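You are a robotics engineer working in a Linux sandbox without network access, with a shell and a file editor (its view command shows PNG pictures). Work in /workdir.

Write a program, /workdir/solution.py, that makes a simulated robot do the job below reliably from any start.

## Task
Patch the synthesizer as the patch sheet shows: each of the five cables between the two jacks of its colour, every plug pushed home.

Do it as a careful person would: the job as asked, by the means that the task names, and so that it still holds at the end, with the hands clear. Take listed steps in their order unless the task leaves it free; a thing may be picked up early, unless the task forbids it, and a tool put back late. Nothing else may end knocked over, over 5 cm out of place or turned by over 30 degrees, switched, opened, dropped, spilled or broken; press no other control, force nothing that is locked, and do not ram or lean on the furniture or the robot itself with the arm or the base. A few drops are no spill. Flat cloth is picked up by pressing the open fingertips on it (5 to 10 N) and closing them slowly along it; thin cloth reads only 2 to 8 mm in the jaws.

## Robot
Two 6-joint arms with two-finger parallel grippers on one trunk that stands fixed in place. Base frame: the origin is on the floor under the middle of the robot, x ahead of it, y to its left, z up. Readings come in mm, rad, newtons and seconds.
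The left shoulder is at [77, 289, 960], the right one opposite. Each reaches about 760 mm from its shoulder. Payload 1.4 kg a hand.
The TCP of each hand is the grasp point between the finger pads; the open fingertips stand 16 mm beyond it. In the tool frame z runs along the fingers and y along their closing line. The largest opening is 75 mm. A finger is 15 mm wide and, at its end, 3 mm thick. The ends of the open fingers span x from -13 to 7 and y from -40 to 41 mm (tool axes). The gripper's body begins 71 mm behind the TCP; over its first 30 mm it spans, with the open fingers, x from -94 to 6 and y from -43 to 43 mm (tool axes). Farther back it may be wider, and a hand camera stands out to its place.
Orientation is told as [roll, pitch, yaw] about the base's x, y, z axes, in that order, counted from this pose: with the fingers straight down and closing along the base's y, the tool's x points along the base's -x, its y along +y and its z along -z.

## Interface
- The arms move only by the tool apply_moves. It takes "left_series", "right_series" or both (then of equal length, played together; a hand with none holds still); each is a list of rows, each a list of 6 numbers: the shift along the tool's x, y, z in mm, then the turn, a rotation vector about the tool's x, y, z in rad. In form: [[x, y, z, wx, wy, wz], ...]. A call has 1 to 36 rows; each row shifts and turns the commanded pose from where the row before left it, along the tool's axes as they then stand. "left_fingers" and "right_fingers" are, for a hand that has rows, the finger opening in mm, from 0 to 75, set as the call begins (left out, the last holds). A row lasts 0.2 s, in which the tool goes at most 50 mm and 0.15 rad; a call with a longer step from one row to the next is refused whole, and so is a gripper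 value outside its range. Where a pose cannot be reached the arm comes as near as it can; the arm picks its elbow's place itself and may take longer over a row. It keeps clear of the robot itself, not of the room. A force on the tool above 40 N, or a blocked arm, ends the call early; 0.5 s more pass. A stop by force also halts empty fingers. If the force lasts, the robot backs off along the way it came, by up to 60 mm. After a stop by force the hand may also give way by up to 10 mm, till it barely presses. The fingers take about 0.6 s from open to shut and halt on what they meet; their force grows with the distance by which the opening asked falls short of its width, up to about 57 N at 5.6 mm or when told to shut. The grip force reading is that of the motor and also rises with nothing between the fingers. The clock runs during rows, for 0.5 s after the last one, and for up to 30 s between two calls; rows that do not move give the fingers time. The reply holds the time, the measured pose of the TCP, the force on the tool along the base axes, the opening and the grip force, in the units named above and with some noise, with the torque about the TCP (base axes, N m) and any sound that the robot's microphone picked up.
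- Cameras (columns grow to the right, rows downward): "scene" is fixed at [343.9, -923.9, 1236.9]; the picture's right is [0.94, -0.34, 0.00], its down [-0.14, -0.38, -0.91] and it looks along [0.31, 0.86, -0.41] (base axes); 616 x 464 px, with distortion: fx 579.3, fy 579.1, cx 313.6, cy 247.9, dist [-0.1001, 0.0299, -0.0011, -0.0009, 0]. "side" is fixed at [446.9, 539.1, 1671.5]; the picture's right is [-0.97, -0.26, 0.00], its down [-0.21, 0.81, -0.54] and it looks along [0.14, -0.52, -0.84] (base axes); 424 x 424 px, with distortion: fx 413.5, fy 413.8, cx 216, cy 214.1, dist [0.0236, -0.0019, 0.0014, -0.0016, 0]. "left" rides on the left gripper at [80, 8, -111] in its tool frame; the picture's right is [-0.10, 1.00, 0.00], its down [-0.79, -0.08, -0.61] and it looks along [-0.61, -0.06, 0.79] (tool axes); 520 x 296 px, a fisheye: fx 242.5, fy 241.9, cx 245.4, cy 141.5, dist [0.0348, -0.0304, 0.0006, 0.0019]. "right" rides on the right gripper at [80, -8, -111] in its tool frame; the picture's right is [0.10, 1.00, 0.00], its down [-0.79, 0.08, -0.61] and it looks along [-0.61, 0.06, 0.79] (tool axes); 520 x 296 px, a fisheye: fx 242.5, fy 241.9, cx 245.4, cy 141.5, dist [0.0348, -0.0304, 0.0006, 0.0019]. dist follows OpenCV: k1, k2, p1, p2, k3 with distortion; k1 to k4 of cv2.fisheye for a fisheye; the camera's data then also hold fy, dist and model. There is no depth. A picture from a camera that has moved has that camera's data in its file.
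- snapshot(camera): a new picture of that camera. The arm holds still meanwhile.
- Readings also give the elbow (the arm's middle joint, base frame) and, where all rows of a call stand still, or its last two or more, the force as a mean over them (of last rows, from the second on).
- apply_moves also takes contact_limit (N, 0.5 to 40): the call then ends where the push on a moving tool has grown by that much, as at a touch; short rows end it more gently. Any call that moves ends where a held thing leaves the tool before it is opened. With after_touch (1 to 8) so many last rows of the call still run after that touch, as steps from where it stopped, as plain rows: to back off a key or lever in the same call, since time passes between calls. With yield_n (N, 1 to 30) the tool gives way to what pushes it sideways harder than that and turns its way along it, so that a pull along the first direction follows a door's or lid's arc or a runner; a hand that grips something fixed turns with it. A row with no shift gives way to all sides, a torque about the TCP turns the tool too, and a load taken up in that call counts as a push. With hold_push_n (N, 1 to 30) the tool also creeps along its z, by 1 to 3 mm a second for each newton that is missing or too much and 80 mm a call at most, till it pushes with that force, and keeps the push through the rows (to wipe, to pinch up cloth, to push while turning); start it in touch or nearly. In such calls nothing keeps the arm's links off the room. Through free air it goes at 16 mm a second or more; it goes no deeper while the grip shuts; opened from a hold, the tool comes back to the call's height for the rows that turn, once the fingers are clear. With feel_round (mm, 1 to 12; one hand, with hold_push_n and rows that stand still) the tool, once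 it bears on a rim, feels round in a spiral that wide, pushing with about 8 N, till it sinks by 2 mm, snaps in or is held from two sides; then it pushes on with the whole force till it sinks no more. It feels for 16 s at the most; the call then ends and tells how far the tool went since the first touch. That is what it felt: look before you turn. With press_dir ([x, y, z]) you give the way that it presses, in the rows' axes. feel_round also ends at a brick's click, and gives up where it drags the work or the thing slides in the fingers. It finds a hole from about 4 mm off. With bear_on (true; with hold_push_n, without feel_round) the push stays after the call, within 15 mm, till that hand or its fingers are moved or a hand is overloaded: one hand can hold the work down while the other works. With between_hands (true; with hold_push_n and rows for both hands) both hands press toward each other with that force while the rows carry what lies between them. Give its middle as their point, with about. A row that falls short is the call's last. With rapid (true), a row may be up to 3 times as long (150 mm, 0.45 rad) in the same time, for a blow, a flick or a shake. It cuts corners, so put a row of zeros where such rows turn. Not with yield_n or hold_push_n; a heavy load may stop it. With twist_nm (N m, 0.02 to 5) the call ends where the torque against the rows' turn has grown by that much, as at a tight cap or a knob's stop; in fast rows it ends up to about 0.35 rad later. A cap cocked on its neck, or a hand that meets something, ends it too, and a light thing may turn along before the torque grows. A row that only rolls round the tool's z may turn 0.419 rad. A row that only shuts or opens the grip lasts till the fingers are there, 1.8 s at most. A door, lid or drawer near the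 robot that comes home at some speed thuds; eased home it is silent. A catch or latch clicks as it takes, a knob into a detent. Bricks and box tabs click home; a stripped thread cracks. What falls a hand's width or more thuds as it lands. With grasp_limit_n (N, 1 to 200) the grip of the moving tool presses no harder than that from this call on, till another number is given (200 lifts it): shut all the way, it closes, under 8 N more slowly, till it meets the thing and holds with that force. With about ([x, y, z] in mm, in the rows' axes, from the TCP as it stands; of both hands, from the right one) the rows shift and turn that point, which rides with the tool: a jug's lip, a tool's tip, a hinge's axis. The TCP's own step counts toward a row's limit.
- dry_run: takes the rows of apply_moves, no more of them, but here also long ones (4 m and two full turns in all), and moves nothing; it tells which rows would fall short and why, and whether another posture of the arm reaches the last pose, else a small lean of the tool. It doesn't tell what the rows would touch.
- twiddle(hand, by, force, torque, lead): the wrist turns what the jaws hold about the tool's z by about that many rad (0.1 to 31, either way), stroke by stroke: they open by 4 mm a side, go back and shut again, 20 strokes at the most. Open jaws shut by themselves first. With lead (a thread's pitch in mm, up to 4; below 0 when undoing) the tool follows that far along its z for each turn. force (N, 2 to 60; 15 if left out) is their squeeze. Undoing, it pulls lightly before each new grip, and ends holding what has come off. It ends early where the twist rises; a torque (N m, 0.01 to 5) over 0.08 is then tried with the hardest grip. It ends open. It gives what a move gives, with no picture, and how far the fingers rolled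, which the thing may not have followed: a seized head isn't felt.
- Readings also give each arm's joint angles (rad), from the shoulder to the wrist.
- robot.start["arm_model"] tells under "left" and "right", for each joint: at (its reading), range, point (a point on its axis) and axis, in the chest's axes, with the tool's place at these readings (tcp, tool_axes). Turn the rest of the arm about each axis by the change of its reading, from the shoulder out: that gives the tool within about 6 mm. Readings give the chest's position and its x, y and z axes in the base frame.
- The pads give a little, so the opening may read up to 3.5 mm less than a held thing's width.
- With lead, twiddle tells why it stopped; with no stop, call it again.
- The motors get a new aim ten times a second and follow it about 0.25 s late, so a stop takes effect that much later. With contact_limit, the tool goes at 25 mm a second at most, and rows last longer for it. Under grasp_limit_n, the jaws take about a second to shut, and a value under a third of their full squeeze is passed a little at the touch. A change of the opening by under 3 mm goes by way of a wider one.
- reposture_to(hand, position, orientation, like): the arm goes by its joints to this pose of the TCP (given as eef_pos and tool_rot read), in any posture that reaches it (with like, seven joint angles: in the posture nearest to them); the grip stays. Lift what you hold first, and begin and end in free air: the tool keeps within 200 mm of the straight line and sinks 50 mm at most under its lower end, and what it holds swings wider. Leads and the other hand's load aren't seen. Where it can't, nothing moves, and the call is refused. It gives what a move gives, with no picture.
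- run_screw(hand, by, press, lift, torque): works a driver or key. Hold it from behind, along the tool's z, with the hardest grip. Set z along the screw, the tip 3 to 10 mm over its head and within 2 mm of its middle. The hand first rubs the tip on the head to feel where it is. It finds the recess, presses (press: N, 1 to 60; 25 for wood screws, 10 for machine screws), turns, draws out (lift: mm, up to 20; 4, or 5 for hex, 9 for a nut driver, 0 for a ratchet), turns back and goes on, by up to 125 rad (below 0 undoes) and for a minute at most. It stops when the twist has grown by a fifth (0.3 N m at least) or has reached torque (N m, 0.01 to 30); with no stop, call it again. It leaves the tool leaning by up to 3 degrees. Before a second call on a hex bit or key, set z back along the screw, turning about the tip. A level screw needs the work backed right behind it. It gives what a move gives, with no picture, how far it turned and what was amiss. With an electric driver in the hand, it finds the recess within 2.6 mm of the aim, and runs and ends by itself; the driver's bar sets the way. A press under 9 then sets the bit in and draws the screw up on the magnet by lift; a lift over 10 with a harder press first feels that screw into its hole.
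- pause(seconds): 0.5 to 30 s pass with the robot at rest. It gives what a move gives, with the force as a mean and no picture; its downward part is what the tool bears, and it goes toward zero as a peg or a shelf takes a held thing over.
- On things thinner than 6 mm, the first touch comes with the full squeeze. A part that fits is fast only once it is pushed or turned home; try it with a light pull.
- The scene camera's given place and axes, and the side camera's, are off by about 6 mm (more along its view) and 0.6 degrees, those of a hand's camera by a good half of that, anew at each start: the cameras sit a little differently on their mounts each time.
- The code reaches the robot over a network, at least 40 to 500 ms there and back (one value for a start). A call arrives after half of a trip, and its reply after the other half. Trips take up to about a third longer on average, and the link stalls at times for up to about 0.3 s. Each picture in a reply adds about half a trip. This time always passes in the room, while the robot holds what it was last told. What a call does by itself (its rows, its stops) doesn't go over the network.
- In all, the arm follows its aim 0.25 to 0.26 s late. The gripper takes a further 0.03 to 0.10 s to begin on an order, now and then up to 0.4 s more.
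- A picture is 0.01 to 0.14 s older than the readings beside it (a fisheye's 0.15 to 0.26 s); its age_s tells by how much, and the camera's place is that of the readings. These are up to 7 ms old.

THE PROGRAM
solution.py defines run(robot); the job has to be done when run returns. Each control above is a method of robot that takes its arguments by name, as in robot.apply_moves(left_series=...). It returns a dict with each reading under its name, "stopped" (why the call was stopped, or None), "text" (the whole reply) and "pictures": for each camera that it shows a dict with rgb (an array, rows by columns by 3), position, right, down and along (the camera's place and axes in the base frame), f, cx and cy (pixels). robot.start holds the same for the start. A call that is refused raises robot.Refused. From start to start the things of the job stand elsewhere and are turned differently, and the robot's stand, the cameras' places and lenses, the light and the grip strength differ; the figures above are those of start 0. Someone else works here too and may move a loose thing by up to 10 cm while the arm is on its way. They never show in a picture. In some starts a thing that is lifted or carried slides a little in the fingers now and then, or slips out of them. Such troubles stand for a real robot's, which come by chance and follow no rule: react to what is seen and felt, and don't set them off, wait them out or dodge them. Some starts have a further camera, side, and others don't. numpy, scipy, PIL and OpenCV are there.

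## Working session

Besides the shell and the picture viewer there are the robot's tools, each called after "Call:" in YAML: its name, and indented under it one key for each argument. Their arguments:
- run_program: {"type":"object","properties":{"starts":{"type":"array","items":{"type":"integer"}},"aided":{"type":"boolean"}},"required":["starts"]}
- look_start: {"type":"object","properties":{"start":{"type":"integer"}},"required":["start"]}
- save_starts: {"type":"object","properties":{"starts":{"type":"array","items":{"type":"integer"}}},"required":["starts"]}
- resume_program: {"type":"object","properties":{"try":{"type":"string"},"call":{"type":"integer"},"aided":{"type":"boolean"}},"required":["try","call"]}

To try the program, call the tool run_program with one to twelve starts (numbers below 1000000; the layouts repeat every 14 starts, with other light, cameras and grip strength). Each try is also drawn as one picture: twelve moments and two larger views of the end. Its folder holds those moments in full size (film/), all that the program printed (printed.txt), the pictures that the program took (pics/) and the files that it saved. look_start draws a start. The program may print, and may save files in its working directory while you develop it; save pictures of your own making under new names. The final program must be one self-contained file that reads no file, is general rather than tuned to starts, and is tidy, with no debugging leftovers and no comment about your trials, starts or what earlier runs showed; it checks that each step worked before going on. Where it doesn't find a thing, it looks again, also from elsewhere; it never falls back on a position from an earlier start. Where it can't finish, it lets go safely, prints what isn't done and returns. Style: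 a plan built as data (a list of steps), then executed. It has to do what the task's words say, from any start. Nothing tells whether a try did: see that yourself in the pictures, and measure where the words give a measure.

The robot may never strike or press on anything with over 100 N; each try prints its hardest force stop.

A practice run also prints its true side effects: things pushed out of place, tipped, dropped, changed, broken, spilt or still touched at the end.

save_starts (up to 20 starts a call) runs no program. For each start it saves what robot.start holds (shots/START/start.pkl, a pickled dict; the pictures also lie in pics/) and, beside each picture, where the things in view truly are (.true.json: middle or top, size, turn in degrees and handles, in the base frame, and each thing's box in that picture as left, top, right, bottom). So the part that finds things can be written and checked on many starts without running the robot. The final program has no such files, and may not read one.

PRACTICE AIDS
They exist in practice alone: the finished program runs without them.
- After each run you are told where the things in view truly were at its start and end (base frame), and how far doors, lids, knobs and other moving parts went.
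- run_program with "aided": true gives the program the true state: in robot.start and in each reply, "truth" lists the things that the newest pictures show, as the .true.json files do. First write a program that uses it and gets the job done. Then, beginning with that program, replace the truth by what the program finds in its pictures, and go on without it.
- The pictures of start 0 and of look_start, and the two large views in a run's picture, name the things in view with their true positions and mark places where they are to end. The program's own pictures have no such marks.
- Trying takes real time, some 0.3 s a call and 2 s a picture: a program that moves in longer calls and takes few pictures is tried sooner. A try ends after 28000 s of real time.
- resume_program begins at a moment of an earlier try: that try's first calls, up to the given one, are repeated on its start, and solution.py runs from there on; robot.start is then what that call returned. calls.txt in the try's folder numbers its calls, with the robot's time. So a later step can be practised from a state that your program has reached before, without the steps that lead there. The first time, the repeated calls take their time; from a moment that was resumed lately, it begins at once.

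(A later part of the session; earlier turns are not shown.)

```bash
cd /workdir; wc -l src/*.py; ls dev; cat src/a_geo.py src/b_cam.py
```

```text
   157 src/a_geo.py
   263 src/b_cam.py
   199 src/c_arm.py
   406 src/d_world.py
    47 src/e_sheet.py
   228 src/e_sight.py
    83 src/e_upright.py
   279 src/f_plan.py
   599 src/g_work.py
   103 src/z_run.py
  2364 total
base.py
brief.py
build.py
cal.pkl
case.py
ck.py
colours.py
crop.py
ctx.py
devhooks.py
e1.py
e2.py
e3.py
e4.py
e5.py
e6.py
ed.py
evalset.py
exp1.py
exp2.py
exp3.py
exp4.py
exp5.py
exp6.py
exp7.py
face0.png
face2.png
face5.png
kin.py
last.py
lib.py
m.png
m0.png
m1.png
m2.png
m3.png
m5.png
mkset.py
mock.py
mont.py
offline.py
pace.py
poses.pkl
purp.py
reg.py
seg.py
set17.pkl
show.py
sight011.pkl
sight012.pkl
src_v1
src_v2
src_v3
src_v4
synth.py
t1.py
t10.py
t11.py
t12.py
t13.py
t14.py
t15.py
t16.py
t17.py
t18.py
t19.py
t2.py
t20.py
t21.py
t22.py
t23.py
t24.py
t25.py
t26.py
t27.py
t28.py
t29.py
t3.py
t30.py
t31.py
t32.py
t33.py
t34.py
t35.py
t36.py
t37.py
t38.py
t4.py
t40.py
t41.py
t5.py
t6.py
t7.py
t8.py
t9.py
top.py
truth.py
"""Patch the synthesizer as its patch sheet shows.

Lengths are mm and angles rad, unless a name or comment says degrees. The panel frame has its origin on the
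panel in the middle of the OUT row; x points to the knobs, y to the left, z up.
"""
import contextlib
import functools
import heapq
import itertools
from collections import Counter, namedtuple

import cv2
import numpy as np
from scipy import ndimage
from scipy.optimize import least_squares
from scipy.spatial.distance import cdist
from scipy.spatial.transform import Rotation

HANDS = ("left", "right")
UP = np.array([0., 0., 1.])
DOWN_POSE = np.diag([-1., 1., -1.])
rad = np.radians


class Trouble(Exception):
    """A step did not work."""


class Blocked(Trouble):
    """A step cannot be done as things lie now."""


# ---------------------------------------------------------------- geometry

def unit(v):
    v = np.asarray(v, float)
    return v / np.maximum(np.linalg.norm(v, axis=-1, keepdims=True), 1e-12)


def norm(v):
    return np.linalg.norm(v, axis=-1)


def rot(v):
    angle = np.sqrt(v[0] ** 2 + v[1] ** 2 + v[2] ** 2)
    if angle < 1e-12:
        return np.eye(3)
    k = np.array([[0, -v[2], v[1]], [v[2], 0, -v[0]], [-v[1], v[0], 0]]) / angle
    return np.eye(3) + np.sin(angle) * k + (1 - np.cos(angle)) * k @ k


def rotvec(R):
    return Rotation.from_matrix(R).as_rotvec()


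def wrap(angle):
    return (angle + np.pi) % (2 * np.pi) - np.pi


def heading(angle):
    return np.array([np.cos(angle), np.sin(angle), 0.])


def azimuth(v):
    return np.arctan2(v[1], v[0])


class Pose:
    """A rigid transform."""

    def __init__(self, p=(0, 0, 0), R=None):
        self.p = np.array(p, float)
        self.R = np.eye(3) if R is None else R

    def __matmul__(self, other):
        if isinstance(other, Pose):
            return Pose(self.p + self.R @ other.p, self.R @ other.R)
        return np.asarray(other, float) @ self.R.T + self.p

    def inv(self):
        return Pose(-self.p @ self.R, self.R.T)

    def shifted(self, by):
        return Pose(self.p + by, self.R)

    def nudged(self, d):
        """Shifted by d[:3] and turned about its own origin by d[3:], both in the parent's axes."""
        return Pose(self.p + d[:3], rot(d[3:]) @ self.R)

    def minus(self, other):
        return np.r_[self.p - other.p, rotvec(self.R @ other.R.T)]


def tool_axes(yaw, tilt):
    """Fingers closing level, turned to the heading yaw and tilted from straight down toward it."""
    return rot([0, 0, yaw]) @ rot([0, -tilt, 0]) @ DOWN_POSE


# ---------------------------------------------------------------- arm kinematics

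SHOULDER = {"left": np.array([60., 300., 960.]), "right": np.array([60., -300., 960.])}
JOINT_RANGE = np.array([[-2.58, 2.58], [-1.535, 2.059], [0.035, 3.054],
                        [-1.535, 1.535], [-1.535, 1.535], [-2.059, 2.059]])
UPPER_ARM, FOREARM, WRIST_LINK, WRIST_TO_TCP = 264., np.array([-60., 0., 245.]), 74., np.array([44., 0., 166.3])


def forward(hand, q):
    """The tool's pose, and the places of shoulder, elbow, wrist pitch joint and wrist centre."""
    A = rot([0, 0, q[0]])
    points = [SHOULDER[hand] + A @ [20, 0, 0]]
    for angle, link in zip(q[1:4], ([0, 0, UPPER_ARM], FOREARM, [0, 0, WRIST_LINK])):
        A = A @ rot([0, angle, 0])
        points.append(points[-1] + A @ link)
    A = A @ rot([-q[4], 0, 0]) @ rot([0, 0, q[5]])
    return Pose(points[-1] + A @ WRIST_TO_TCP, A), np.array(points)


def inverse(hand, pose):
    """Joint angles for a pose (None if too far) and the reach that is left over."""
    wrist = pose.p - pose.R @ WRIST_TO_TCP - SHOULDER[hand]
    swing = azimuth(wrist)
    out, side, z = heading(swing), heading(swing + np.pi / 2), pose.R[:, 2]
    link = unit(z - side * (z @ side))
    joint = wrist - WRIST_LINK * link
    r, h = joint @ out - 20, joint[2]
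    span, a, b = np.hypot(r, h), UPPER_ARM, norm(FOREARM)
    if not 60 < span < a + b:
        return None, a + b - span
    lift = np.arctan2(r, h) - np.arccos((a * a + span * span - b * b) / (2 * a * span))
    elbow = np.pi - np.arccos((a * a + b * b - span * span) / (2 * a * b)) + np.arctan2(-FOREARM[0], FOREARM[2])
    x0 = np.cross(side, link)
    roll = np.arctan2(pose.R[:, 0] @ np.cross(z, x0), pose.R[:, 0] @ x0)
    pitch = wrap(np.arctan2(link @ out, link[2]) - lift - elbow)
    return np.array([swing, lift, elbow, pitch, np.arcsin(np.clip(z @ side, -1, 1)), roll]), a + b - span


def within_range(q, margin):
    return q is not None and bool(np.all((q > JOINT_RANGE[:, 0] + margin) & (q < JOINT_RANGE[:, 1] - margin)))


# Sections of a finger: z, x from, x to, thickness (tool axes).
FINGER = ((16, -5, 6, 3), (-25, -43, 7, 14), (-52, -72, 7, 26), (-54, -94, 7, 28), (-70, -94, 7, 28))


def finger_corners(side, opening):
    return np.array([[[x, side * (opening / 2 + y), z] for x in (x0, x1) for y in (0, thick)]
                     for z, x0, x1, thick in FINGER], float)


def inside_hand(points, opening, margin):
    """Which points (tool frame) lie in the fingers or the gripper's body."""
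    x, y, z = np.moveaxis(points, -1, 0)
    levels, backs, fronts, thick = np.array(FINGER[::-1], float).T
    inner = np.where(z > levels[0], opening / 2 - margin, -1)
    return ((z < levels[-1] + margin) & (z > -200) & (x < np.interp(z, levels, fronts) + margin)
            & (x > np.interp(z, levels, backs) - 1.4 * margin)
            & (abs(y) > inner) & (abs(y) < opening / 2 + np.interp(z, levels, thick) + margin))

# ---------------------------------------------------------------- cameras

# Hue and its tolerance (degrees), and the least saturation, of each cable.
COLOURS = {"red": (1, 9, .42), "yellow": (46, 9, .5), "green": (133, 22, .27),
           "blue": (221, 16, .33), "purple": (277, 24, .25)}


class View:
    """A picture with its lens and its pose in the base frame (axes: right, down, along)."""

    def __init__(self, name, data):
        self.name, self.rgb = name, np.ascontiguousarray(data["rgb"])
        u, _, vt = np.linalg.svd(np.array([data["right"], data["down"], data["along"]], float).T)
        self.given = self.pose = Pose(data["position"], u @ vt)
        self.f = np.array([data["f"], data.get("fy", data["f"])], float)
        self.c = np.array([data["cx"], data["cy"]], float)
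        self.k = np.r_[np.array(data.get("dist", []), float), np.zeros(5)]
        self.fisheye = data.get("model") == "fisheye"
        self.size = np.array(self.rgb.shape[1::-1])
        self.colours, self.doubt, self.grey = {}, 2.5, np.ones(3)
        self.clear = np.ones(self.rgb.shape[:2], np.uint8)
        if self.fisheye:
            pixels = np.stack(np.meshgrid(*map(np.arange, self.size)), -1)
            self.clear[norm((pixels - self.c) / self.f) > 1.07] = 0

    def colour(self, name):
        """How clearly each pixel has this cable's colour, from 0 to 1."""
        if name not in self.colours:
            hue, tolerance, least = COLOURS[name]
            smooth = cv2.GaussianBlur(np.float32(self.rgb / self.grey / 255), (0, 0), 0.6)
            h, s, v = cv2.split(cv2.cvtColor(smooth, cv2.COLOR_RGB2HSV))
            off = abs((h - hue + 180) % 360 - 180) / tolerance
            self.colours[name] = (np.clip(2.5 - 2 * off, 0, 1) * np.clip(.5 + (s - least) / .16, 0, 1)
                                  * np.clip(s * v / .04 - .7, 0, 1))
        return self.colours[name]

    def cable_pixels(self):
        return (sum(self.colour(name) for name in COLOURS) > .4).astype(np.uint8)

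    def lens(self, q):
        k = self.k
        if self.fisheye:
            r = np.hypot(q[..., 0], q[..., 1])
            t = np.arctan2(r, q[..., 2])
            s = np.minimum(t * t, 2.)
            scale = t * (1 + s * (k[0] + s * (k[1] + s * (k[2] + s * k[3])))) / np.maximum(r, 1e-9)
            return q[..., :2] * scale[..., None] * self.f + self.c
        depth = np.maximum(q[..., 2], 1e-3)
        x, y = q[..., 0] / depth, q[..., 1] / depth
        s = np.minimum(x * x + y * y, 1.2)
        m = 1 + s * (k[0] + s * (k[1] + s * k[4]))
        return np.stack([x * m + 2 * k[2] * x * y + k[3] * (s + 2 * x * x),
                         y * m + k[2] * (s + 2 * y * y) + 2 * k[3] * x * y], -1) * self.f + self.c

    def project(self, points, pose=None):
        return self.lens((pose or self.pose).inv() @ points)

    def rays(self, pixels):
        pixels = np.asarray(pixels, float)
        n = (pixels - self.c) / self.f
        for _ in range(10):
            if self.fisheye:
                t = norm(n)[..., None]
                q = np.concatenate([n * np.sinc(t / np.pi), np.cos(t)], -1)
            else:
                q = np.concatenate([n, np.ones_like(n[..., :1])], -1)
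            n = n + (pixels - self.lens(q)) / self.f
        return unit(q) @ self.pose.R.T

    def on_level(self, pixels, z):
        rays = self.rays(pixels)
        return self.pose.p + rays * ((z - self.pose.p[2]) / np.minimum(rays[..., 2], -1e-3))[..., None]

    def sample(self, image, pixels):
        """The image's values at these pixels, zero outside it."""
        shape = pixels.shape[:-1]
        uv = np.clip(pixels, -99, 9999).astype(np.float32).reshape(-1, shape[-1], 2)
        return cv2.remap(image, uv[..., 0], uv[..., 1], cv2.INTER_LINEAR).reshape(shape + image.shape[2:])

    def hide(self, points, margin):
        """Mark what lies behind the hull of these points as not to be used."""
        local = self.pose.inv() @ np.reshape(points, (-1, 3))
        local = local[local[:, 2] > 0.15 * norm(local)]
        if len(local) > 2:
            hull = cv2.convexHull(np.round(np.clip(self.lens(local), -3000, 3000)).astype(np.int32))
            cv2.fillConvexPoly(self.clear, hull, 0)
            cv2.polylines(self.clear, [hull], True, 0, 2 * margin + 1)

    def hide_hand(self, tool, opening, margin):
        for side in (-1, 1):
            corners = finger_corners(side, opening)
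            for i in range(len(corners) - 1):
                self.hide(tool @ corners[i:i + 2], margin)
        self.hide(tool @ list(itertools.product((-94, 7), (-64, 0, 64), (-60, -100))), margin)


def pose_jacobian(view, pose, points):
    """Pixels of the points and their derivatives by Pose.nudged."""
    pixels = view.project(points, pose)
    steps = np.diag([.01, .01, .01, 1e-5, 1e-5, 1e-5])
    return pixels, np.stack([(view.project(points, pose.nudged(s)) - pixels) / s.sum() for s in steps], -1)


# ---------------------------------------------------------------- the synthesizer's panel

PITCH, COLUMNS, ROW_X = 48., 6, {"OUT": 0., "IN": -46.}
JACKS = list(itertools.product(ROW_X, range(COLUMNS)))
PANEL_HEIGHT = 51.5
STRIP = (-25., 16., 156.)
FACE_X, FACE_Y, FACE_RES = (-72., 42.), (-162., 162.), 0.5


def jack_place(jack):
    row, column = jack
    return np.array([ROW_X[row], PITCH * ((COLUMNS - 1) / 2 - column), 0.])


JACK_PLACES = np.array([jack_place(jack) for jack in JACKS])


def plane_grid(x_range, y_range, res, z=0.):
    x, y = np.meshgrid(np.arange(*x_range, res) + res / 2, np.arange(*y_range, res) + res / 2, indexing="ij")
    return np.stack([x, y, np.full_like(x, z)], -1)


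def masked_correlation(image, seen, patch, least=0.5):
    """Normalised correlation of a patch with an image of which only some pixels count."""
    def slide(a, b):
        return cv2.matchTemplate(a.astype(np.float32), b.astype(np.float32), cv2.TM_CCORR)
    ones, patch = np.ones_like(patch), patch - patch.mean()
    image = (image - (image * seen).sum() / max(seen.sum(), 1)) * seen
    n = np.maximum(slide(seen, ones), 1)
    si, sp = slide(image, ones), slide(seen, patch)
    spread_i = np.maximum(slide(image * image, ones) - si * si / n, 0) + 1e-4 * n
    spread_p = np.maximum(slide(seen, patch * patch) - sp * sp / n, 0) + 2e-3 * n
    score = (slide(image, patch) - si * sp / n) / np.sqrt(spread_i * spread_p)
    return np.where(n > least * patch.size, score, -1), n / patch.size


def peak(score):
    """The highest score with its place to a fraction of a cell; None if it lies on the border."""
    i, j = np.unravel_index(score.argmax(), score.shape)
    if not (0 < i < score.shape[0] - 1 and 0 < j < score.shape[1] - 1) or score[i - 1:i + 2, j - 1:j + 2].min() < -.9:
        return None
    s = score[i - 1:i + 2, j - 1:j + 2].astype(float)
    slope = np.array([s[2, 1] - s[0, 1], s[1, 2] - s[1, 0]]) / 2
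    cross = (s[2, 2] + s[0, 0] - s[0, 2] - s[2, 0]) / 4
    curve = np.array([[s[2, 1] + s[0, 1] - 2 * s[1, 1], cross], [cross, s[1, 2] + s[1, 0] - 2 * s[1, 1]]])
    return s[1, 1], np.array([i, j]) + np.clip(-np.linalg.solve(curve - 1e-6 * np.eye(2), slope), -1, 1)


class Face:
    """The panel's printed face: drawn from its measures at first, then learnt from pictures."""

    def __init__(self):
        grid = plane_grid(FACE_X, FACE_Y, FACE_RES)
        x, y = grid[..., 0], grid[..., 1]
        self.look = np.where((x > STRIP[0]) & (x < STRIP[1]) & (abs(y) < STRIP[2]), .9, .2).astype(np.float32)
        self.patches = []
        for row, column in JACKS:
            jack = jack_place((row, column))
            r = norm(grid - jack)
            self.look[r < 5.2] = .58
            self.look[r < 2.1] = .05
            self.look[(abs(x - jack[0] + 14.5) < 3.5) & (abs(y - jack[1]) < 15)] = .55
            self.patches.append((jack + [6, 0, 0], 14, 14) if row == "OUT" else (jack, 9, 14))
        self.total, self.weight = 1e-3 * self.look, np.full_like(self.look, 1e-3)
        self.learnt = False

    @staticmethod
    def rectified(view, pose, margin, res):
        """The picture's brightness on the panel's plane, and where that is free of hands and cables."""
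        grid = plane_grid((FACE_X[0] - margin, FACE_X[1] + margin), (FACE_Y[0] - margin, FACE_Y[1] + margin), res)
        pixels = view.project(grid, pose)
        free = view.clear * (cv2.dilate(view.cable_pixels(), np.ones((3, 3))) == 0)
        grey = view.rgb.astype(np.float32).mean(-1) / 255
        return view.sample(grey, pixels), (view.sample(free.astype(np.float32), pixels) > .99).astype(np.float32)

    def search(self, view, pose, margin, turns, scales, res=2.):
        """The best match of the whole face when the camera is shifted, turned and scaled about the panel."""
        patch = cv2.resize(self.look, None, fx=FACE_RES / res, fy=FACE_RES / res, interpolation=cv2.INTER_AREA)
        best = (-1, pose)
        for turn, scale in itertools.product(turns, scales):
            tried = Pose(R=rot([0, 0, turn])) @ Pose(pose.p * scale, pose.R)
            score, share = masked_correlation(*self.rectified(view, tried, margin, res), patch, 0.4)
            score = score * share ** 0.25
            i, j = np.unravel_index(score.argmax(), score.shape)
            if score[i, j] > best[0]:
                best = (score[i, j], tried.shifted([margin - i * res, margin - j * res, 0]))
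        return best

    def matches(self, view, pose, margin, res):
        """Points of the face and the pixels at which their surroundings are found."""
        grey, seen = self.rectified(view, pose, margin, res)
        look = cv2.resize(self.look, None, fx=FACE_RES / res, fy=FACE_RES / res, interpolation=cv2.INTER_AREA)
        look = cv2.GaussianBlur(look, (0, 0), 0.7 / res)
        m, points, found = round(2 * margin / res), [], []
        for centre, half_x, half_y in self.patches:
            i0, i1 = (round((centre[0] + s * half_x - FACE_X[0]) / res) for s in (-1, 1))
            j0, j1 = (round((centre[1] + s * half_y - FACE_Y[0]) / res) for s in (-1, 1))
            window = np.s_[i0:i1 + m, j0:j1 + m]
            best = peak(masked_correlation(grey[window], seen[window], look[i0:i1, j0:j1], 0.6)[0])
            if best and best[0] > 0.6:
                points.append(centre)
                found.append(centre + np.r_[best[1] * res - margin, 0])
        return np.reshape(points, (-1, 3)), view.project(np.reshape(found, (-1, 3)), pose)

    def register(self, view, guess, spread, margins=(12, 6, 3, 3)):
        """The camera's pose in the panel frame, its information matrix and the points that agree; or None."""
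        prior = np.diag(np.repeat(spread, 3) ** -2.)
        pose, rng = guess, np.random.default_rng(0)
        for margin in margins:
            points, found = self.matches(view, pose, margin, 1. if margin > 4 else FACE_RES)
            if len(points) < 4:
                return None
            pixels, J = pose_jacobian(view, pose, points)

            def step(weights):
                info = np.einsum("n,nki,nkj->ij", weights, J, J)
                pull = np.einsum("n,nki,nk->i", weights, J, found - pixels) - prior @ pose.minus(guess)
                return np.linalg.solve(info + prior, pull), info

            def agreement(d, tolerance):
                return 1 / (1 + (norm(found - pixels - J @ d) / tolerance) ** 2) ** 2

            tolerance = max(0.9, margin / 4)
            trials = [step(10. * (rng.permutation(len(points)) < 3))[0] for _ in range(60)]
            d = max(trials, key=lambda t: agreement(t, tolerance).sum())
            for _ in range(5):
                d, info = step(10 * agreement(d, tolerance))
                pose = pose.nudged(d)
                pixels, J = pose_jacobian(view, pose, points)
                d = np.zeros(6)
        good = points[norm(found - pixels) < 0.9]
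        return (pose, info, good) if len(good) >= max(5, 0.5 * len(points)) else None

    def learn(self, view, pose):
        """Take over the labels from a registered picture, the more the finer it shows them."""
        grey, seen = self.rectified(view, pose, 0, FACE_RES)
        grid = plane_grid(FACE_X, FACE_Y, FACE_RES)
        x = grid[..., 0]
        levels = []
        for rows in (((x > 8) & (x < 13)) | (abs(x + 7.5) < 1), (abs(x + 33) < 4) | (abs(x - 22) < 2)):
            counted = seen * rows * (abs(grid[..., 1]) < 150)
            share = ndimage.gaussian_filter1d(counted.sum(0), 20) + 1e-6
            levels.append(ndimage.gaussian_filter1d((grey * counted).sum(0), 20) / share)
            seen = seen * (share > 2)
        light, dark = levels
        grey = .2 + .7 * (grey - dark) / np.maximum(light - dark, .05)
        weight = seen * (light - dark > .1) * (pose.p[2] / norm(grid - pose.p) ** 2 * 250) ** 4
        self.total, self.weight = self.total + weight * np.clip(grey, 0, 1.1), self.weight + weight
        self.look = (self.total / self.weight).astype(np.float32)
        if not self.learnt:
            self.learnt = True
            for column in range(COLUMNS):
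                y = jack_place(("OUT", column))[1]
                self.patches += [(np.array([x, y + side * 11, 0]), half, 12)
                                 for x, half in ((-19, 11), (-61, 8)) for side in (-1, 1)]
                self.patches.append((np.array([24, y, 0]), 13, 20))
            self.patches += [(np.array([0, 146, 0]), 9, 14), (np.array([-46, 144, 0]), 8, 12),
                             (np.array([12, -150, 0]), 10, 10), (np.array([-22, -150, 0]), 10, 10)]
```

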